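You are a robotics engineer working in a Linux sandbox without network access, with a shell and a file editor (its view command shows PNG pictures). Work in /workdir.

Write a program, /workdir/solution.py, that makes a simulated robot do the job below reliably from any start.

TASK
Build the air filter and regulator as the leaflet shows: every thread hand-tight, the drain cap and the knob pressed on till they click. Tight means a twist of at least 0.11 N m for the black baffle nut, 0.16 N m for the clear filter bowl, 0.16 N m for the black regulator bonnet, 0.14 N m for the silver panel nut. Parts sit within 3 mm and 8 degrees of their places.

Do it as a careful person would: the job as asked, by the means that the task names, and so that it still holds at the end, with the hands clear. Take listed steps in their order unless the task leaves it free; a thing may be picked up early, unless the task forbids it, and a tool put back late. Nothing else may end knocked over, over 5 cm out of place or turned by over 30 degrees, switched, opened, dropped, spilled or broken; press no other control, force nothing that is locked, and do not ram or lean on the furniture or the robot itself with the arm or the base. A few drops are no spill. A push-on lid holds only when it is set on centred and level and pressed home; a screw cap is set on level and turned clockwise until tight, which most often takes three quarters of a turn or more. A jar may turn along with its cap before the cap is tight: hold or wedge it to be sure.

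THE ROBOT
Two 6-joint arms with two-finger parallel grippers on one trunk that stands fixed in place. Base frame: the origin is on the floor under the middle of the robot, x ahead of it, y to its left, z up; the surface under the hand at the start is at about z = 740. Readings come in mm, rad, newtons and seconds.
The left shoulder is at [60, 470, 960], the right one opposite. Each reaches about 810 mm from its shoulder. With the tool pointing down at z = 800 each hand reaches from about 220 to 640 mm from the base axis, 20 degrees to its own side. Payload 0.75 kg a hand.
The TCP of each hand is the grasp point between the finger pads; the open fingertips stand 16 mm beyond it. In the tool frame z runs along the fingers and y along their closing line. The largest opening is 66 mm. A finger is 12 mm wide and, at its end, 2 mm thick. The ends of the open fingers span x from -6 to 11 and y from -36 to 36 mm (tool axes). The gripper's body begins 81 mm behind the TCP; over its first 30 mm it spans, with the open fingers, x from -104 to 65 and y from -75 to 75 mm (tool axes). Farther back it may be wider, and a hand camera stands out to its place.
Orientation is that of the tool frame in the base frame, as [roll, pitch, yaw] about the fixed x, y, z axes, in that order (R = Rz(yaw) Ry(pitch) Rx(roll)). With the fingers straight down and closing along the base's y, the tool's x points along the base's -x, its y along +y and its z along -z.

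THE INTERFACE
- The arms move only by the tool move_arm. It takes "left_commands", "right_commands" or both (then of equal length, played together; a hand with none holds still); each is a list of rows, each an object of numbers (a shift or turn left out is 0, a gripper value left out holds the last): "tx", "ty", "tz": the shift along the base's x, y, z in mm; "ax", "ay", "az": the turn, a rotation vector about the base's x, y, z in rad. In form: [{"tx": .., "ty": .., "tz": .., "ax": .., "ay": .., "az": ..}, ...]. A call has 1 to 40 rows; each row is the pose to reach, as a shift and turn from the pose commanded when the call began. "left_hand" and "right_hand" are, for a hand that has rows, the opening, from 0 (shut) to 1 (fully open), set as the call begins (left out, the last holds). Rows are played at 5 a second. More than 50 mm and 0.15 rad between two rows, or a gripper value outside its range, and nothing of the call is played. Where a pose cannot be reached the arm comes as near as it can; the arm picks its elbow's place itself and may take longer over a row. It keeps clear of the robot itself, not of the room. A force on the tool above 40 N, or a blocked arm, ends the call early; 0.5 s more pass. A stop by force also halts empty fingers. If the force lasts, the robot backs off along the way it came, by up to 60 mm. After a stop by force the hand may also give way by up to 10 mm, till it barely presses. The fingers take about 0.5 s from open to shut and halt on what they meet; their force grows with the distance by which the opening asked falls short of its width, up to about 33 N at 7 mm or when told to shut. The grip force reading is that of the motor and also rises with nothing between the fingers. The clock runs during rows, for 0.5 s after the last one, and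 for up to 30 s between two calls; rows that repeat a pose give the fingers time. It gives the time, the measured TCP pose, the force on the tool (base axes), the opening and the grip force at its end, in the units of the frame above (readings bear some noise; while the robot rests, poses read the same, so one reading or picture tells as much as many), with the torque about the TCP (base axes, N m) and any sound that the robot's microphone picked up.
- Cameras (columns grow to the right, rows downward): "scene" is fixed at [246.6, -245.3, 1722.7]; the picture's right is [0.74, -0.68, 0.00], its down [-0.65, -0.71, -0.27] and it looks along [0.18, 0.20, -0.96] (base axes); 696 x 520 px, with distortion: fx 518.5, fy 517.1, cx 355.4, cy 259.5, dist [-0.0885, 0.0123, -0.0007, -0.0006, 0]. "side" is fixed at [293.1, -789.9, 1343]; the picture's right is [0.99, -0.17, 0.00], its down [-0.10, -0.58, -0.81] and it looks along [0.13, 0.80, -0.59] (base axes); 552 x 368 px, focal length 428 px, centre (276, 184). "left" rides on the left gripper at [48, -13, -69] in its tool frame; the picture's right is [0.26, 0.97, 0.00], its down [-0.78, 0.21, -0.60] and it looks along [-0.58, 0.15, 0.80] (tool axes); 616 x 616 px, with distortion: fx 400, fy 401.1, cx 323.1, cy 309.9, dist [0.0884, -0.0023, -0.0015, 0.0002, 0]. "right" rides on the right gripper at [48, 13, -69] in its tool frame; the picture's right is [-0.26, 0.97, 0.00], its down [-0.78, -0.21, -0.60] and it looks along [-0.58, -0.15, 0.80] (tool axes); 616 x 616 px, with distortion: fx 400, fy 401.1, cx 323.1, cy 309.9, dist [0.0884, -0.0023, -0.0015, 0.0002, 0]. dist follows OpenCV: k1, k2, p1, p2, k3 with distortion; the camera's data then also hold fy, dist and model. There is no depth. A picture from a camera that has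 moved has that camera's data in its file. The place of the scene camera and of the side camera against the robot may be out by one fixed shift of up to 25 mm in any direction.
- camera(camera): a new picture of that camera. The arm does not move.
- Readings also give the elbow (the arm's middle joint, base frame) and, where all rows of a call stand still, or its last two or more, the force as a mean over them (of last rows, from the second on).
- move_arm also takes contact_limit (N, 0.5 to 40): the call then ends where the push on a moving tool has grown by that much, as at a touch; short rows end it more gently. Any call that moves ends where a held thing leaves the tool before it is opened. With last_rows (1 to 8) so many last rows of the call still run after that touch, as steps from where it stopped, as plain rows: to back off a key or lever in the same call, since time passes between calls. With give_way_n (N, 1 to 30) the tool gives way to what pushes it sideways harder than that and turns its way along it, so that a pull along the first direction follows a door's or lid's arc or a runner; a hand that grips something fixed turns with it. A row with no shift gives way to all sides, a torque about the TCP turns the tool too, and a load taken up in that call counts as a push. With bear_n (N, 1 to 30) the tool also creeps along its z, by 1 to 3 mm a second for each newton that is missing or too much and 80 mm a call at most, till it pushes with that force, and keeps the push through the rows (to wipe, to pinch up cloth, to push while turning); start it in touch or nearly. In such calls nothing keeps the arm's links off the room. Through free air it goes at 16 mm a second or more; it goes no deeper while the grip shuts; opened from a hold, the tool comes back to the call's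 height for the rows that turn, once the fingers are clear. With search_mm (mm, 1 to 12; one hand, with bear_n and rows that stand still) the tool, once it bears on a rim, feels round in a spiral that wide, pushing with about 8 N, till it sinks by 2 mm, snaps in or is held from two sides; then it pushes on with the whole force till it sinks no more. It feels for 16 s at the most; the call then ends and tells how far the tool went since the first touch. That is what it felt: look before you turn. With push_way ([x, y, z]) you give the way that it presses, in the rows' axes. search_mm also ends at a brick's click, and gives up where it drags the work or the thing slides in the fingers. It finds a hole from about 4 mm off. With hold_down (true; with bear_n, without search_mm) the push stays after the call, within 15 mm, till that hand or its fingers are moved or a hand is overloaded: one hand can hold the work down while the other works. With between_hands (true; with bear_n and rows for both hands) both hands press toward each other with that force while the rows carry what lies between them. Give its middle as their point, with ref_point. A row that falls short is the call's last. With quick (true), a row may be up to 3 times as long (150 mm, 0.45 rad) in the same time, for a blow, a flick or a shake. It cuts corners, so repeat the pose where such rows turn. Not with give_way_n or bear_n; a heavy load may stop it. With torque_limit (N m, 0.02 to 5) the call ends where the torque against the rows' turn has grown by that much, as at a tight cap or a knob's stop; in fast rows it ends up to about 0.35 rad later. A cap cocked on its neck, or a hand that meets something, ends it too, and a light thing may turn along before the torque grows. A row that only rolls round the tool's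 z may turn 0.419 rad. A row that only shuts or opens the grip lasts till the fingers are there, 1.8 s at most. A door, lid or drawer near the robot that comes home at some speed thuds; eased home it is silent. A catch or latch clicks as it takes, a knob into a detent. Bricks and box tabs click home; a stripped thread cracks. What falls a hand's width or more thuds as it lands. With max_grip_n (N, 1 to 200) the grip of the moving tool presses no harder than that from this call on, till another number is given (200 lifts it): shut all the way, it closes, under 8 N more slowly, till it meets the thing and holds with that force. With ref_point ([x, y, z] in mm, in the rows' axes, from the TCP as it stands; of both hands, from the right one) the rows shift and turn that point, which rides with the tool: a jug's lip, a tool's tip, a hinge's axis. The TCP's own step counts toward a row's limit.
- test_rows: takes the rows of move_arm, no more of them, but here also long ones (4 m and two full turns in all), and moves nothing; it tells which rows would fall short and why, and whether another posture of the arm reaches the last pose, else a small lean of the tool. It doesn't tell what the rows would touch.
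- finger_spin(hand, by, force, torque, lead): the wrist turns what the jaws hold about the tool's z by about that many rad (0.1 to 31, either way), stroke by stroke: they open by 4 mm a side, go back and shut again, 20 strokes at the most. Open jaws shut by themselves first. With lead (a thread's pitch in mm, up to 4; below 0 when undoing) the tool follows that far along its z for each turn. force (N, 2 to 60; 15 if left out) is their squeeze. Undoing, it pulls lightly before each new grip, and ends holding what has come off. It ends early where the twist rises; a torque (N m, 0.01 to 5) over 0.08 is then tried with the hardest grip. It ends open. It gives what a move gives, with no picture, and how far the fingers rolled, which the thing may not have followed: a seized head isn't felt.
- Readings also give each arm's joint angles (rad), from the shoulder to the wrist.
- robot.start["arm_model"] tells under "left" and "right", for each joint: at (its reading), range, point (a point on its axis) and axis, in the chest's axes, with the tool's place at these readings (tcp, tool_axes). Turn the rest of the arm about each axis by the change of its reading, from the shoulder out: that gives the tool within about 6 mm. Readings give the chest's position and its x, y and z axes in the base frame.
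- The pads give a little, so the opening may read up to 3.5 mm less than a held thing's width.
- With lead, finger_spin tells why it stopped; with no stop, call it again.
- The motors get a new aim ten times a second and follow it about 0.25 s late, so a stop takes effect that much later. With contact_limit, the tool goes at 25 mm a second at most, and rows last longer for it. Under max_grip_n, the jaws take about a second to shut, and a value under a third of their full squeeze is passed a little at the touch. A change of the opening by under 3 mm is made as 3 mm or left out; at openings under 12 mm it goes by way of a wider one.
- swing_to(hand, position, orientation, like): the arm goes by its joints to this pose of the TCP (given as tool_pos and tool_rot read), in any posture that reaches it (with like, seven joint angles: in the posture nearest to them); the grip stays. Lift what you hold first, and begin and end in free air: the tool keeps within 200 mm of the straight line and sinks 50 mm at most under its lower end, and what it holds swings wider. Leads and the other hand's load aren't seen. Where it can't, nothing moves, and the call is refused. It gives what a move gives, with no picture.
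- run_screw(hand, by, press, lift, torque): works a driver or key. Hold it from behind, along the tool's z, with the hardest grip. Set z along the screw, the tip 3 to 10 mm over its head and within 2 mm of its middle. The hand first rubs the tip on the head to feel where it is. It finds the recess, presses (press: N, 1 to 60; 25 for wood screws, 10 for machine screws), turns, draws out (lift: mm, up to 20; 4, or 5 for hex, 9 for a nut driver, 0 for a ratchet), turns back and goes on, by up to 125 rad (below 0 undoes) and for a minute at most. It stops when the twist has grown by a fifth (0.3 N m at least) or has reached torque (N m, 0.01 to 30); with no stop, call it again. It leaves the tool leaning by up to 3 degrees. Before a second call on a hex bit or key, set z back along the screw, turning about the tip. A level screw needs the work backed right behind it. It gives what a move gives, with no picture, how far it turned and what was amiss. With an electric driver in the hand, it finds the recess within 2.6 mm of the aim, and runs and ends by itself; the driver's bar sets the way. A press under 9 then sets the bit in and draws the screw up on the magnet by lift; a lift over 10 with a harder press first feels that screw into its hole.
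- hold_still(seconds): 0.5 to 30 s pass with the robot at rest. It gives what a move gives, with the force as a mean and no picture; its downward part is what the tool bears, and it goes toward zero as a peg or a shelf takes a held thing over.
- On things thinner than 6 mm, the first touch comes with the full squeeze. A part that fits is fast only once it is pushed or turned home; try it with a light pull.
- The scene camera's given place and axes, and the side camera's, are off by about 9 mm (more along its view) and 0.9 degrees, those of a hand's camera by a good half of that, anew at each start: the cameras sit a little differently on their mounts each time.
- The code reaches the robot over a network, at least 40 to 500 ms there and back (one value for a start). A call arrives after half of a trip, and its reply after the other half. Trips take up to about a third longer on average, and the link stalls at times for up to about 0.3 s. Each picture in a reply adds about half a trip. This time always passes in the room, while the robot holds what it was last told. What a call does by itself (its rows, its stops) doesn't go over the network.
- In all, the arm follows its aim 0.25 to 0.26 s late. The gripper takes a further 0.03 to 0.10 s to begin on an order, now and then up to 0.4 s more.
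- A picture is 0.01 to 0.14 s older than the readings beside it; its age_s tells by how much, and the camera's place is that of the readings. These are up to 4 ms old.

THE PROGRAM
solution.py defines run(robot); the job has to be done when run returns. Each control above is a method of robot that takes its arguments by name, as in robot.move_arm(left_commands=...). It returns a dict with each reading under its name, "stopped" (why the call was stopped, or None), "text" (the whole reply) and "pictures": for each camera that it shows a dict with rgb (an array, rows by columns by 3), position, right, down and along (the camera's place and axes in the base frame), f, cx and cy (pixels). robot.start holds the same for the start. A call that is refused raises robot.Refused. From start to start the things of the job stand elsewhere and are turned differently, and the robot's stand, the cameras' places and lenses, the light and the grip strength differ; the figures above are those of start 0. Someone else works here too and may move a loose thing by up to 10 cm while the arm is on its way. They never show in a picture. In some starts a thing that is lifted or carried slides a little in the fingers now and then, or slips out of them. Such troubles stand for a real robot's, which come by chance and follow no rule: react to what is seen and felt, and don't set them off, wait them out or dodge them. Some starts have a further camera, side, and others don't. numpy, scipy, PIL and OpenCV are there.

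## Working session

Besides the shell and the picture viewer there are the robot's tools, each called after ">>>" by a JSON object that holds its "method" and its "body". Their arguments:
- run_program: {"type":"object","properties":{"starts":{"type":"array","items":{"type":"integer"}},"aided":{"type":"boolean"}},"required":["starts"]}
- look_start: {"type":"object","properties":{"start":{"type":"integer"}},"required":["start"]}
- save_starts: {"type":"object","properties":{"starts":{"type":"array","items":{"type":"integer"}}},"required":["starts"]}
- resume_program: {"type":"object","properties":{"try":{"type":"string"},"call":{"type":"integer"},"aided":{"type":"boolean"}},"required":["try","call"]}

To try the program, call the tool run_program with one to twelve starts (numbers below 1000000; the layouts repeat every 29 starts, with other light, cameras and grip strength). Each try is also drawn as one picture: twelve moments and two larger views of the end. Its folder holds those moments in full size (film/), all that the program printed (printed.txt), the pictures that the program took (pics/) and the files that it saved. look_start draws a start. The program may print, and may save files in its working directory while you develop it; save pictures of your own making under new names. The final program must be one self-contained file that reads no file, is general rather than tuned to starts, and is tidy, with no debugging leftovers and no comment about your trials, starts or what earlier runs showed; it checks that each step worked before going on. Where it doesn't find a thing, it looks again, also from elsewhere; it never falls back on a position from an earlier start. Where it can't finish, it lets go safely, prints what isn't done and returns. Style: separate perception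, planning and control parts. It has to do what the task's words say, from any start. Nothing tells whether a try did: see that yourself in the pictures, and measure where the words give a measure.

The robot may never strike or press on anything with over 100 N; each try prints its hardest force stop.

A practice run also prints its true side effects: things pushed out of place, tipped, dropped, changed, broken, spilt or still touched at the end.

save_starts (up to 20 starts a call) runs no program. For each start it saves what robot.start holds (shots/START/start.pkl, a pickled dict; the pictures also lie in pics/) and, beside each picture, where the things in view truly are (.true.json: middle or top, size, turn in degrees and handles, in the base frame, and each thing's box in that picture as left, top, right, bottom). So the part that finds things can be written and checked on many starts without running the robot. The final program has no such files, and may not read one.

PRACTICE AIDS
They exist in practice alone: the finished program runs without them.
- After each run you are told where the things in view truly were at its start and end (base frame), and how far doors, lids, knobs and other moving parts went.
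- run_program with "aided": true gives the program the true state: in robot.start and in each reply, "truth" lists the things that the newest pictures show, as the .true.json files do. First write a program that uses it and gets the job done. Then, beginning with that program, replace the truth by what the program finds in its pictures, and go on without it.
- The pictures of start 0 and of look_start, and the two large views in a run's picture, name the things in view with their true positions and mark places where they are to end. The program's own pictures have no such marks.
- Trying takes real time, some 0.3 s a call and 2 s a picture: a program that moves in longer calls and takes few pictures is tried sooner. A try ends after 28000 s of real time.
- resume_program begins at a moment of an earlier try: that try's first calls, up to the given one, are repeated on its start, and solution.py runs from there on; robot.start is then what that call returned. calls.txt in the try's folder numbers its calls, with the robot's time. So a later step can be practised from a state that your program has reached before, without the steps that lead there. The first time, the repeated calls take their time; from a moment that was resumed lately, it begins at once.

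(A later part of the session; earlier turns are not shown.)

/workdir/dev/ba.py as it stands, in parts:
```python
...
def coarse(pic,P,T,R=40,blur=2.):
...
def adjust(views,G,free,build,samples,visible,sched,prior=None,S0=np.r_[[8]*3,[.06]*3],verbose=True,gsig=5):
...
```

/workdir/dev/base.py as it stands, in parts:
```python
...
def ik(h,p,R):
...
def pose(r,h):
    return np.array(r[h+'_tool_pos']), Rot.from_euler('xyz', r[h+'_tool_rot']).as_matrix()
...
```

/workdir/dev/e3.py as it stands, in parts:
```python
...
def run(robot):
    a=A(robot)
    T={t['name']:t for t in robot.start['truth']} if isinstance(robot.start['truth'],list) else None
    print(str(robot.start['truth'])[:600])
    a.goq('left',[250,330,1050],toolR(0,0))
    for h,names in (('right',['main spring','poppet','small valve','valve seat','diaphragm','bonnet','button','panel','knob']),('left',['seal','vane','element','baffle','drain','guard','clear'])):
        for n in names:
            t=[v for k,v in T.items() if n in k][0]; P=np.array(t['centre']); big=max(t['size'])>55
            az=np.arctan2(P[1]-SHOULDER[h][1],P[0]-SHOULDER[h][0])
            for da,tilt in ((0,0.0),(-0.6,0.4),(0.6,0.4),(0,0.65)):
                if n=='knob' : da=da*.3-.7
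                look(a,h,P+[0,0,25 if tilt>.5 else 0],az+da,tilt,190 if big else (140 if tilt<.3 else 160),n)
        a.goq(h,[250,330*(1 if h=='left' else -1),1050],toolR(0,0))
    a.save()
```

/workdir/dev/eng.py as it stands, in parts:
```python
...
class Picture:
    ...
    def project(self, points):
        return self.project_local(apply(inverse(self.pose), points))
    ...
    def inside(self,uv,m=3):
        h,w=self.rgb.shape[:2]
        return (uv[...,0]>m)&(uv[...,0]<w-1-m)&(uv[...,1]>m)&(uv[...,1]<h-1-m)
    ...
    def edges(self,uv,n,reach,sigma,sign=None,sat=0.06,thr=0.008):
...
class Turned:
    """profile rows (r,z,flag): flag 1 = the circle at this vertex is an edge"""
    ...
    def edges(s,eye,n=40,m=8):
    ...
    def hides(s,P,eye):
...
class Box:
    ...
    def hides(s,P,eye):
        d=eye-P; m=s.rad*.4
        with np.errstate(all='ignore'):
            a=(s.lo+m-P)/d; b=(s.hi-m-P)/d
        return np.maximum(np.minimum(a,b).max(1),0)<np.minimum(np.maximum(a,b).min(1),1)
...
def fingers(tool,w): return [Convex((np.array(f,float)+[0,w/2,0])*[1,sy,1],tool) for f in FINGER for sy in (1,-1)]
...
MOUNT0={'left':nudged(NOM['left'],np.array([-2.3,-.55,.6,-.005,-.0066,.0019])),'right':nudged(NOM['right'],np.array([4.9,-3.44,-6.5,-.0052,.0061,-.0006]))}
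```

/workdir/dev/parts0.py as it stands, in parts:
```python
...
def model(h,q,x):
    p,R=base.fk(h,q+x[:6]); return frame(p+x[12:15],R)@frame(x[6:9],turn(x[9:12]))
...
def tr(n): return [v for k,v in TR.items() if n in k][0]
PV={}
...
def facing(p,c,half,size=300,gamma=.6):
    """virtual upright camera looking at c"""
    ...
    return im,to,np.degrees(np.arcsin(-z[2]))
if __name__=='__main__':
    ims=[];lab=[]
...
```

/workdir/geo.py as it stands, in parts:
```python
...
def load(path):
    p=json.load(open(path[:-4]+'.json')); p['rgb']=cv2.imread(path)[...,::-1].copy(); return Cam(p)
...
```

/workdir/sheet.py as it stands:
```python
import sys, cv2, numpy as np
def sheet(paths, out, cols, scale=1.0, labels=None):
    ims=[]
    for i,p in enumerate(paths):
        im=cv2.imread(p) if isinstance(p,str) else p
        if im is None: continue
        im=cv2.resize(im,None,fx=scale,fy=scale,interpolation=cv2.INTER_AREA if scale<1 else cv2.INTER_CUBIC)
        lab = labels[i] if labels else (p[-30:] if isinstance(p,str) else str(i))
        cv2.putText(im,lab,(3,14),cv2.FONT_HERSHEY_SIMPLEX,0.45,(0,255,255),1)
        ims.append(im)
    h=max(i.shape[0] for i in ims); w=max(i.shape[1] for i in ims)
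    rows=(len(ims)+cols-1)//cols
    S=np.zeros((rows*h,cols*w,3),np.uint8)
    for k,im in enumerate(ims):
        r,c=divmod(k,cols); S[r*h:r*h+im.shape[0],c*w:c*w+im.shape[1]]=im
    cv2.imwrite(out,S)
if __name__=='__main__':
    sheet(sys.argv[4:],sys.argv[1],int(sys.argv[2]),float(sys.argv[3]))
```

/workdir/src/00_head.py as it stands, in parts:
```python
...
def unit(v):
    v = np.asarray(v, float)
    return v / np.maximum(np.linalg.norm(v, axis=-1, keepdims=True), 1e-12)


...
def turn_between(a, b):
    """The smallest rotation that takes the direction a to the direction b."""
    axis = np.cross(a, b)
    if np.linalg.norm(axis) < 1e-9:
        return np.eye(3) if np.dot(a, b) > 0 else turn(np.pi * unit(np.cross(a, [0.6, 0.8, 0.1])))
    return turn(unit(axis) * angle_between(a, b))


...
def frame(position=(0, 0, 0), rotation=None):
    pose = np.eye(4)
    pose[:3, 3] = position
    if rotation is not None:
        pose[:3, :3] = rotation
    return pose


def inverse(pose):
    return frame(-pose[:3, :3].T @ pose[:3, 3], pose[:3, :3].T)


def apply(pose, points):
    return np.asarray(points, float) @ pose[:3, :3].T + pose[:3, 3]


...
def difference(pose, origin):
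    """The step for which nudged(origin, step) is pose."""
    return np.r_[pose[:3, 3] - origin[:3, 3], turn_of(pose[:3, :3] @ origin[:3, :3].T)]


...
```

View /workdir/v/a.png

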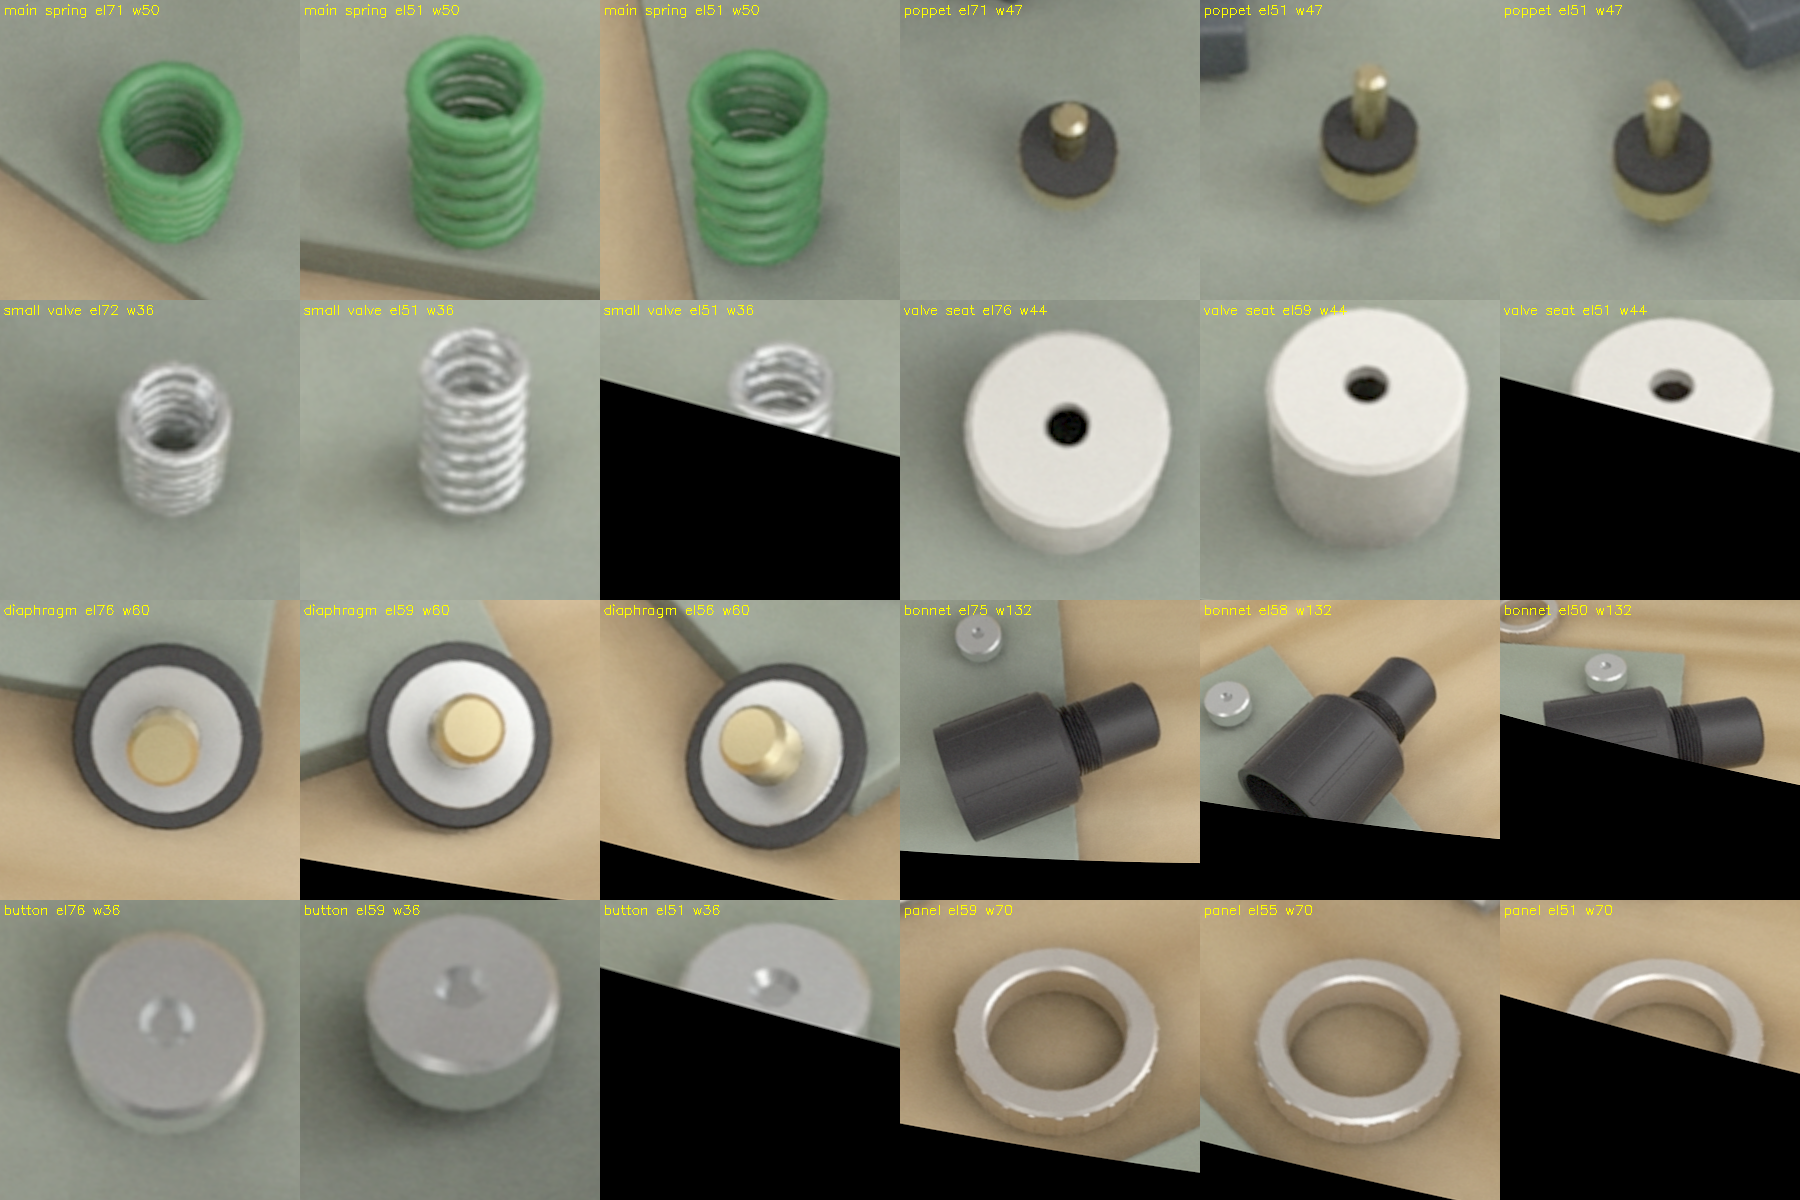

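View /workdir/v/b.png

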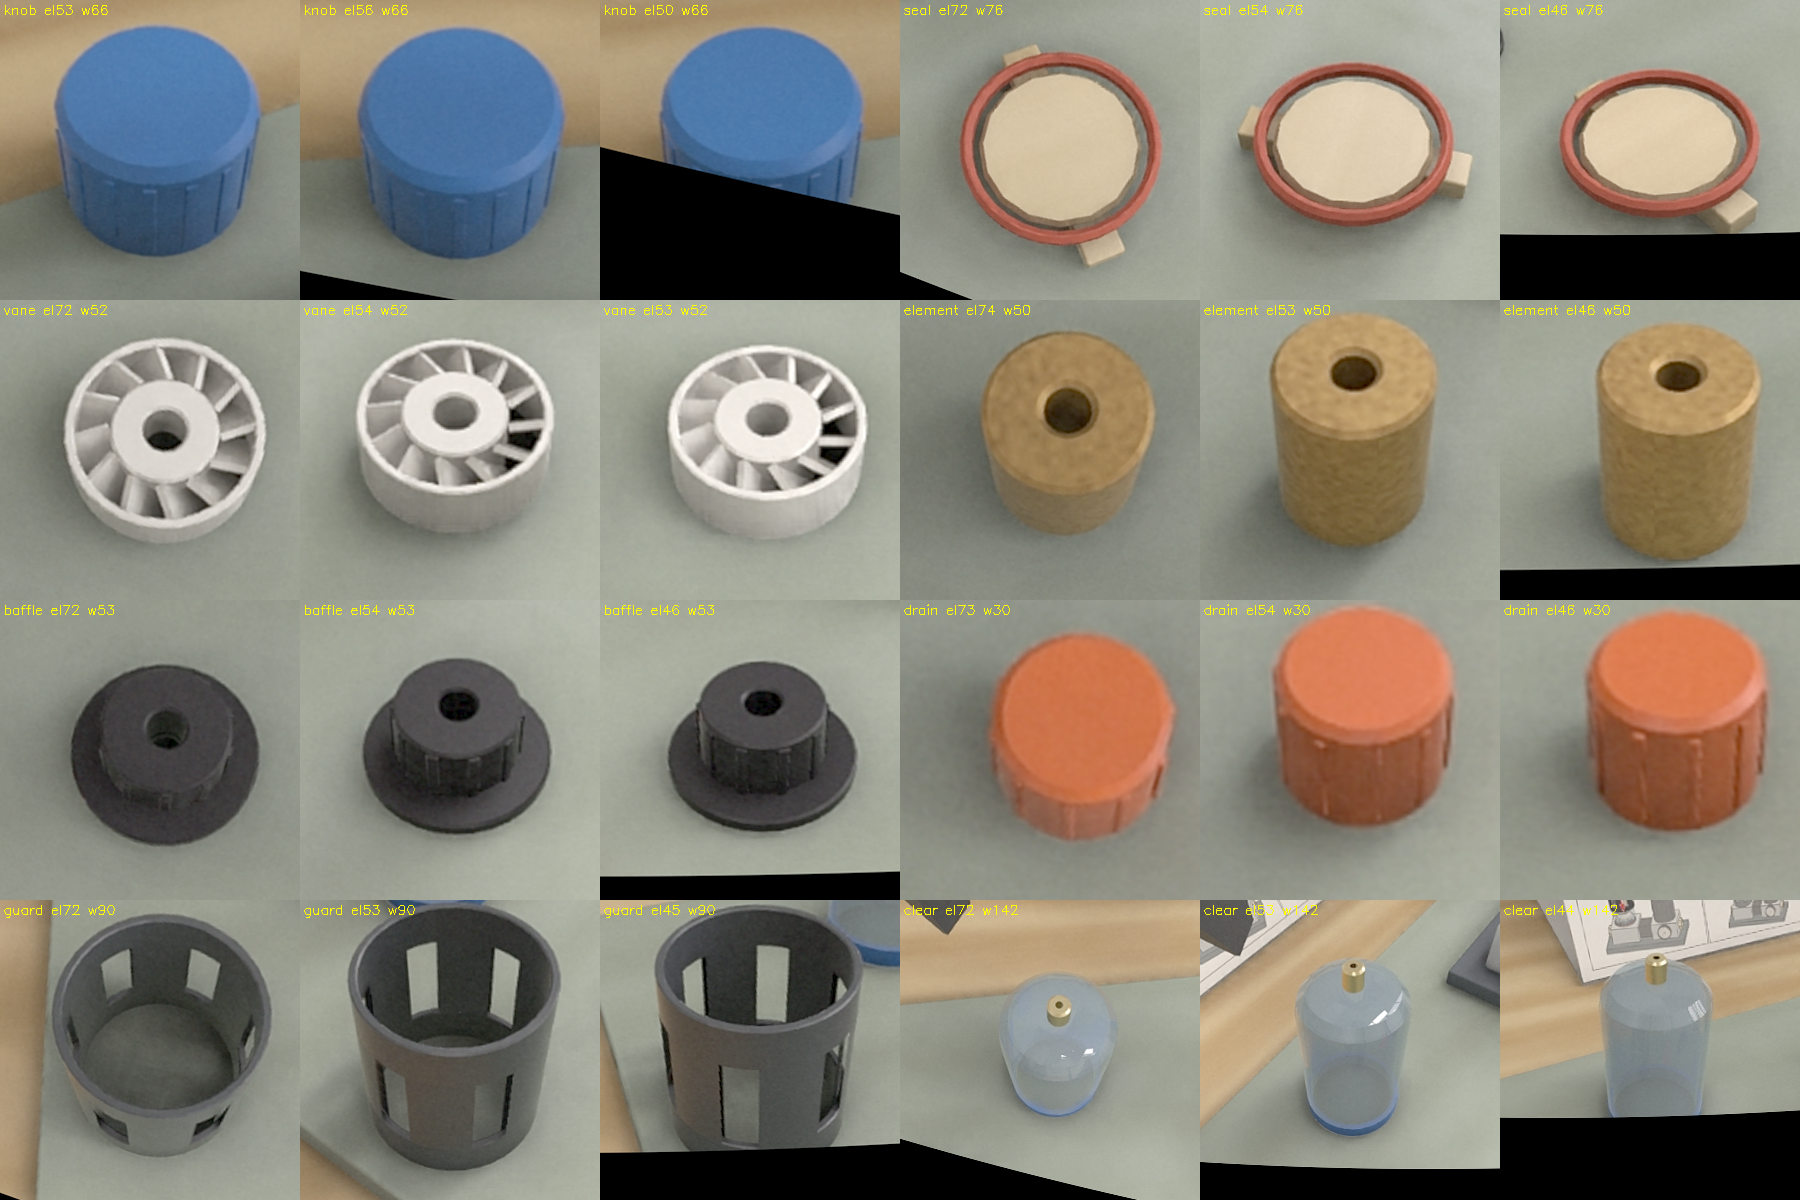

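```bash
cd /workdir; cat > dev/parts1.py <<'E'
from parts0 import *
from ba import *
SH={
'main spring':(dict(r=11,i=8,h=32),lambda g:[(g.i,0,0),(g.r-1,0,0),(g.r,1.2,1),(g.r,g.h-1.3,1),(g.r-1.3,g.h,0),(g.i+1,g.h,0),(g.i,g.h-1.3,1),(g.i,0,0)]),
'poppet':(dict(s=4,r=7.9,z0=9,z1=14.5,r2=7.4,z2=16.5,t=2.6,h=30),lambda g:[(0,0,0),(g.s,0,1),(g.s,g.z0,0),(g.r,g.z0,1),(g.r,g.z1,1),(g.r2,g.z1,1),(g.r2,g.z2,1),(g.t,g.z2,1),(g.t,g.h-.6,1),(g.t-.6,g.h,0),(0,g.h,0)]),
'small valve':(dict(r=6.3,i=4.8,h=22),lambda g:[(g.i,0,0),(g.r-.6,0,0),(g.r,.6,1),(g.r,g.h-.6,1),(g.r-.6,g.h,0),(g.i+.5,g.h,0),(g.i,g.h-.6,1),(g.i,0,0)]),
'valve seat':(dict(r=14,i=3.1,h=23,c=.8),lambda g:[(g.i,0,0),(g.r,0,1),(g.r,g.h-g.c,1),(g.r-g.c,g.h,1),(g.i,g.h,1),(g.i,0,0)]),
'diaphragm':(dict(r=19,t=2.5,w=15,t2=3.5,b=7,h=15,c=1),lambda g:[(0,0,0),(g.r,0,1),(g.r,g.t,1),(g.w,g.t,1),(g.w,g.t2,1),(g.b,g.t2,1),(g.b,g.h-g.c,1),(g.b-g.c,g.h,1),(0,g.h,0)]),
'bonnet':(dict(i=22,r=25.7,z1=48,r2=22,z2=53,n1=15.5,z3=63,n2=14.7,h=89,c=1.5),lambda g:[(0,45,0),(g.i,45,0),(g.i,0,1),(g.r,0,1),(g.r,g.z1,1),(g.r2,g.z2,1),(g.n1,g.z2,0),(g.n1,g.z3,0),(g.n2,g.z3,0),(g.n2,g.h-g.c,1),(g.n2-g.c,g.h,1),(0,g.h,0)]),
'button':(dict(r=11,z0=6,h=15,c=1.,d=3),lambda g:[(0,0,0),(7,0,0),(7,g.z0,0),(g.r,g.z0,1),(g.r,g.h-g.c,1),(g.r-g.c,g.h,1),(g.d,g.h,1),(0,g.h-2,0)]),
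'panel':(dict(r=22.7,i=16,h=10,c=.8),lambda g:[(g.i,0,1),(g.r,0,1),(g.r,g.h-g.c,1),(g.r-g.c,g.h,1),(g.i+g.c,g.h,1),(g.i,g.h-g.c,1),(g.i,0,0)]),
'knob':(dict(r=21.3,h=31,c=2,c2=2.5),lambda g:[(0,0,0),(g.r,0,1),(g.r,g.h-g.c2,1),(g.r-g.c,g.h,1),(0,g.h,0)]),
'seal':(dict(r=25,i=21.7,h=5,c=1.),lambda g:[(g.i,g.c,1),(g.i+g.c,0,0),(g.r-g.c,0,1),(g.r,g.c,1),(g.r,g.h-g.c,1),(g.r-g.c,g.h,0),(g.i+g.c,g.h,0),(g.i,g.h-g.c,1),(g.i,g.c,0)]),
'vane':(dict(r=16.5,i=3.7,h=12,w=15.3,b=9),lambda g:[(g.i,0,0),(g.r,0,1),(g.r,g.h,1),(g.w,g.h,1),(g.b,g.h,1),(g.i,g.h,1),(g.i,0,0)]),
'element':(dict(r=13,i=3.7,h=32,c=1.),lambda g:[(g.i,0,0),(g.r-g.c,0,1),(g.r,g.c,1),(g.r,g.h-g.c,1),(g.r-g.c,g.h,1),(g.i+g.c,g.h,0),(g.i,g.h-g.c,1),(g.i,0,0)]),
'baffle':(dict(r=16.7,t=3,b=11.3,h=15,i=3.6),lambda g:[(g.i,0,0),(g.r,0,1),(g.r,g.t,1),(g.b,g.t,1),(g.b,g.h,1),(g.i,g.h,1),(g.i,0,0)]),
'drain':(dict(r=8.7,h=15,c=1),lambda g:[(0,0,0),(g.r,0,1),(g.r,g.h-g.c,1),(g.r-g.c,g.h,1),(0,g.h,0)]),
'guard':(dict(r=28.5,i=26,h=60),lambda g:[(g.i,0,1),(g.r,0,1),(g.r,g.h,1),(g.i,g.h,1),(g.i,0,0)]),
'clear':(dict(r=25,z0=7,z1=68,r2=22,z2=78,r3=14,z3=84,n=5,z4=85,h=96,c=1.),lambda g:[(0,0,0),(g.r,0,1),(g.r,g.z0,1),(g.r,g.z1,0),(g.r2,g.z2,0),(g.r3,g.z3,0),(g.n,g.z4,1),(g.n,g.h-g.c,1),(g.n-g.c,g.h,1),(1.5,g.h,1),(0,g.h,0)]),
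}
def builder(n):
    t=tr(n); c=np.array(t['centre'])
    def build(G):
        g=type('g',(),G); H=t['size'][2]
        R=turn_between(UP,unit([np.sin(g.tl/30)*np.cos(g.ya/30),np.sin(g.tl/30)*np.sin(g.ya/30),np.cos(g.tl/30)])) if t['tilt'] else np.eye(3)
        o=c-R[:,2]*H/2+[g.dx,g.dy,g.dz]
        if not t['tilt']: o[2]=t['foot_top_z'][0]
        return {'p':Turned(SH[n][1](g),frame(o,R))}
    return build
def samples(B,eye):
    E=[b.edges(eye) for b in B.values()]
    return [np.concatenate([e[i] for e in E]) for i in range(4)]
MOUNT=MOUNT0
def visible(pic,B,P,O,h,w=66):
    eye=pic.pose[:3,3]; v=pic.inside(pic.project(P))
    for b in B.values(): v&=~b.hides(P+O*.2,eye)
    for f in fingers(pic.pose@inverse(MOUNT0[h]),w): v&=~f.hides(P,eye,.5)
    return v
def init(n):
    G=dict(SH[n][0],dx=0,dy=0,dz=0,tl=np.radians(tr(n)['tilt'])*30,ya=0)
    if n=='bonnet': G['ya']=np.radians(-69)*30
    if n=='diaphragm': G['ya']=np.radians(-150)*30
    return G
if __name__=='__main__':
    data=[]
    for n in SH:
        if tr(n)['tilt']: continue
        G=init(n); B=builder(n)(G); read=[p.pose.copy() for h,p in PV[n]]
        for h,p in PV[n]:
            P,T,O,ID=samples(B,p.pose[:3,3]); v=visible(p,B,P,O,h); coarse(p,P[v],T[v],14,1.5)
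        st=adjust(PV[n],G,[],builder(n),samples,visible,[(5,0)]*3+[(3,0)]*2,read,S0=np.r_[[3]*3,[.003]*3],verbose=False)
        c=np.array(tr(n)['centre'])
        for (h,p),r,s in zip(PV[n],read,st):
            t=r@inverse(MOUNT0[h])
            if s>.4 and p.inside(p.project(c),25): data.append((h,t,apply(inverse(p.pose),c),c))
        print(n,np.array(st),np.array([apply(r@inverse(p.pose),c)-c for (h,p),r in zip(PV[n],read)]).round(1).tolist())
    pickle.dump(data,open('dev/bear.pkl','wb'))
E
python3 dev/parts1.py
```

```text
main spring [0.71 0.62 0.68] [[1.0, -3.3, -0.5], [2.5, -3.6, -0.5], [0.8, -2.7, 0.3]]
poppet [0.62 0.57 0.49] [[-0.1, -3.0, 3.0], [1.6, -3.1, 1.1], [0.8, -2.6, 1.2]]
small valve [0.62 0.79 0.87 0.76] [[2.0, -2.5, -1.8], [5.6, -4.6, -3.1], [4.7, 2.6, -4.8], [5.9, -1.6, -3.9]]
valve seat [0.57 0.81 0.81 0.9 ] [[0.3, -2.4, 2.7], [0.6, -2.8, 2.8], [0.6, -2.6, 3.1], [1.7, -2.8, 1.4]]
button [0.77 0.8  0.77 0.77] [[0.6, -1.8, 3.3], [1.2, -2.4, 2.2], [0.7, -1.9, 2.4], [1.0, -2.6, 2.6]]
panel [0.66 0.6  0.73] [[0.1, -1.7, 4.2], [-0.0, -2.6, 4.1], [-0.2, -2.8, 4.0]]
knob [0.73 0.79 0.63] [[2.7, -2.6, -0.7], [2.3, -2.5, -0.5], [2.4, -3.2, -0.4]]
seal [0.66 0.61 0.66 0.66] [[-0.5, -2.7, 2.2], [-0.3, -2.1, 2.1], [0.5, -3.1, 2.0], [-0.1, -3.1, 2.0]]
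vane [0.87 0.89 0.87] [[0.6, -2.9, -0.2], [0.4, -3.6, -0.0], [2.1, -2.9, -0.0]]
element [0.94 0.93 0.87 0.93] [[0.8, -2.8, 1.5], [0.7, -2.4, 1.6], [1.5, -3.0, 1.4], [-0.5, -4.7, -0.1]]
baffle [0.52 0.53 0.51 0.47] [[-0.5, -2.7, 2.8], [-0.3, -2.6, 1.9], [1.9, -3.1, -0.0], [1.5, -3.5, 0.2]]
drain [0.81 0.85 0.81 0.84] [[1.0, -3.3, -1.2], [1.0, -4.6, -0.5], [3.1, -2.9, -1.0], [2.8, -4.5, -0.6]]
guard [0.81 0.87 0.87 0.86] [[0.9, -3.1, -0.2], [1.3, -3.6, -0.2], [2.5, -2.8, -0.3], [2.5, -3.4, 0.3]]
clear [0.38 0.44 0.54 0.51] [[1.5, -3.5, -2.0], [1.0, -3.6, 1.3], [2.3, -2.8, 0.4], [3.2, -4.1, -0.1]]
```

```bash
cd /workdir; cat > dev/parts2.py <<'E'
from parts1 import *
from fix0 import V
G,poses,read=pickle.load(open('dev/fix.pkl','rb')); c0=np.array([490,-20,752.])
FD=[]
for (h,p,at),T,R in zip(V,poses,read):
    r=R@inverse(MOUNT0[h]); FD.append((h,base.ik(h,r[:3,3],r[:3,:3]),T))
BD=[]
for h,t,loc,c in pickle.load(open('dev/bear.pkl','rb')):
    q=least_squares(lambda q:difference(model(h,q,CAL[h]),t)*[1,1,1,200,200,200],base.ik(h,t[:3,3]+[-5,0,0],t[:3,:3])).x
    BD.append((h,q,loc,c))
W=np.r_[[.4]*3,[.002]*3]
def f(x,S,show=False):
    X={'left':x[:15],'right':x[15:30]}; a=[];b=[]
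    for h,q,T in FD:
        T=T.copy(); T[:3,3]=c0+(T[:3,3]-c0)*(1.012+x[33])+x[30:33]; a.append(difference(model(h,q,X[h])@MOUNT0[h],T)/W)
    for h,q,loc,c in BD:
        m=apply(inverse(model(h,q,X[h])@MOUNT0[h]),c); b.append(np.r_[(unit(m)-unit(loc))*np.linalg.norm(m)/.5,(np.linalg.norm(m)-np.linalg.norm(loc))/3])
    if show: print((np.array(a)*W).std(0)*[1,1,1,57,57,57],np.median(abs(np.array(b)),0)*[.5,.5,.5,3])
    return np.r_[np.ravel(a),np.ravel(b),x/S]
for bs in (.01,3):
    S=np.r_[np.tile(np.r_[[.03]*6,[3]*3,[.02]*3,[bs]*3],2),[5]*3,.02]
    x=least_squares(f,np.r_[CAL['left'],CAL['right'],np.zeros(4)]*np.minimum(S,1)**0*(S>.011),args=(S,),x_scale=S,loss='soft_l1').x; f(x,S,True)
    for k in (0,15): print(np.degrees(x[k:k+6]),x[k+6:k+9],np.degrees(x[k+9:k+12]),x[k+12:k+15])
    print(x[30:33],1.012+x[33])
pickle.dump({'left':x[:15],'right':x[15:30]},open('dev/cal1.pkl','wb'))
E
python3 dev/parts2.py
```

```text
[0.43 0.71 1.11 0.1  0.13 0.12] [0.34 0.33 0.12 2.03]
[ 0.86  0.16 -0.1  -2.21 -0.54  0.35] [ 1.01 -1.14 -0.9 ] [-0.07  0.17 -0.16] [-0. -0.  0.]
[-0.25 -0.37  0.27  1.47 -1.15  1.02] [ 3.1   1.01 -1.63] [-0.12 -0.01  0.41] [-0. -0. -0.]
[ 0.8   2.97 -2.73] 1.0160756778665219
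[0.38 0.44 0.75 0.13 0.13 0.1 ] [0.17 0.2  0.09 1.57]
[ 0.84  0.31 -0.18 -2.27 -0.62  0.37] [ 1.16 -0.88 -1.36] [-0.08  0.17 -0.16] [-1.3  -0.11  1.21]
[-0.57  0.25 -0.65  1.4  -1.05  0.84] [ 1.42  0.73 -2.35] [-0.27  0.16  0.35] [-7.07 -0.65 -0.02]
[-0.35  2.99 -2.11] 1.016021056219559
```

```bash
cd /workdir; cp dev/cal1.pkl dev/cal0.pkl; cat > dev/parts3.py <<'E'
from parts1 import *
ims=[];lab=[];out={}
for n in SH:
    G=init(n); b=builder(n); t=tr(n); read=[p.pose.copy() for h,p in PV[n]]
    pos=['dx','dy','dz','tl','ya'] if t['tilt'] else ['dx','dy']
    S0=np.r_[[.4]*3,[.0015]*3]
    if n=='diaphragm':
        best=None
        for ya in np.radians(np.arange(0,360,30))*30:
            g=dict(G,ya=ya); s=np.mean(adjust(PV[n],g,pos,b,samples,visible,[(8,1)]*3+[(3,1)],read,S0=S0,verbose=False))
            for (h,p),r in zip(PV[n],read): p.pose=r.copy()
            if best is None or s>best[0]: best=(s,g)
        G=best[1]
    adjust(PV[n],G,pos,b,samples,visible,[(7,1)]*4,read,S0=S0,verbose=False,gsig=3)
    print(n,t['size'],end=' ')
    adjust(PV[n],G,pos+list(SH[n][0]),b,samples,visible,[(4,1)]*5+[(2.5,1)]*4,read,S0=S0,gsig=.7)
    B=b(G); out[n]=G
    for h,p in PV[n][1:2]+PV[n][-1:]*(n in('clear','bonnet','poppet','baffle','diaphragm','seal','knob','guard')):
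        im,to,el=facing(p,np.array(t['centre']),max(t['size'])*.68+2,300)
        P,T,O,ID=samples(B,p.pose[:3,3])
        for u in to(P[visible(p,B,P,O,h)]): cv2.circle(im,tuple(np.round(u*16).astype(int).tolist()),12,(255,0,255),-1,cv2.LINE_AA,4)
        ims.append(im); lab.append(n)
sheet(ims,'v/a.png',6,1,lab)
E
python3 dev/parts3.py
```

```text
main spring [22.0, 21.0, 32.0] {'dx': 0.03, 'dy': -0.6, 'r': 10.78, 'i': 7.75, 'h': 32.7}
[0.75 0.76 0.73]
poppet [16.0, 16.0, 30.0] {'dx': -0.11, 'dy': -0.26, 's': 3.85, 'r': 7.52, 'z0': 8.46, 'z1': 14.96, 'r2': 7.55, 'z2': 17.18, 't': 2.4, 'h': 29.86}
[0.85 0.83 0.69]
small valve [13.0, 13.0, 22.0] {'dx': 0.97, 'dy': 0.09, 'r': 6.12, 'i': 4.69, 'h': 21.03}
[0.6  0.8  0.86 0.76]
valve seat [28.0, 28.0, 23.0] {'dx': -0.05, 'dy': 0.24, 'r': 14.15, 'i': 2.95, 'h': 23.19, 'c': 0.94}
[0.75 0.9  0.85 0.88]
diaphragm [39.0, 37.0, 15.0] {'dx': -0.77, 'dy': -0.18, 'dz': 3.07, 'tl': 14.55, 'ya': 94.22, 'r': 19.34, 't': 1.51, 'w': 14.99, 't2': 3.01, 'b': 6.91, 'h': 14.02, 'c': 1.45}
[0.94 0.93 0.85]
bonnet [53.0, 53.0, 89.0] {'dx': -1.39, 'dy': 0.83, 'dz': 1.86, 'tl': 48.06, 'ya': -37.61, 'i': 22.56, 'r': 25.32, 'z1': 48.45, 'r2': 19.95, 'z2': 52.62, 'n1': 15.47, 'z3': 63.0, 'n2': 15.23, 'h': 89.07, 'c': 0.17}
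[0.6  0.67 0.55 0.66]
button [22.0, 22.0, 15.0] {'dx': -0.02, 'dy': -0.05, 'r': 11.06, 'z0': 6.16, 'h': 15.34, 'c': 0.99, 'd': 2.95}
[0.79 0.78 0.78 0.82]
panel [46.0, 46.0, 10.0] {'dx': 0.39, 'dy': -0.32, 'r': 23.27, 'i': 16.32, 'h': 9.22, 'c': 0.86}
[0.77 0.78 0.89]
knob [43.0, 43.0, 31.0] {'dx': 0.36, 'dy': -0.14, 'r': 20.91, 'h': 30.98, 'c': 1.99, 'c2': 3.08}
[0.86 0.85 0.89]
seal [50.0, 50.0, 5.0] {'dx': -0.32, 'dy': 0.03, 'r': 25.09, 'i': 22.11, 'h': 5.46, 'c': 1.49}
[0.88 0.93 0.89 0.94]
vane [33.0, 31.0, 12.0] {'dx': 0.14, 'dy': -0.01, 'r': 16.55, 'i': 3.64, 'h': 11.57, 'w': 15.05, 'b': 8.93}
[0.96 0.92 0.97]
element [26.0, 25.0, 32.0] {'dx': -0.32, 'dy': -0.23, 'r': 12.98, 'i': 3.58, 'h': 32.28, 'c': 1.01}
[0.94 0.93 0.89 0.91]
baffle [34.0, 32.0, 15.0] {'dx': 0.1, 'dy': -0.17, 'r': 17.06, 't': 1.9, 'b': 11.06, 'h': 14.11, 'i': 3.27}
[0.73 0.76 0.87 0.89]
drain [18.0, 18.0, 15.0] {'dx': 0.1, 'dy': -0.16, 'r': 8.52, 'h': 15.01, 'c': 1.0}
[0.79 0.88 0.79 0.83]
guard [57.0, 57.0, 60.0] {'dx': 0.33, 'dy': -0.08, 'r': 28.37, 'i': 25.85, 'h': 59.61}
[0.8  0.87 0.86 0.91]
clear [50.0, 50.0, 96.0] {'dx': 0.73, 'dy': -0.27, 'r': 25.13, 'z0': 7.39, 'z1': 70.33, 'r2': 22.73, 'z2': 77.17, 'r3': 13.82, 'z3': 83.76, 'n': 4.45, 'z4': 85.71, 'h': 95.87, 'c': 0.96}
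[0.83 0.8  0.84 0.78]
```

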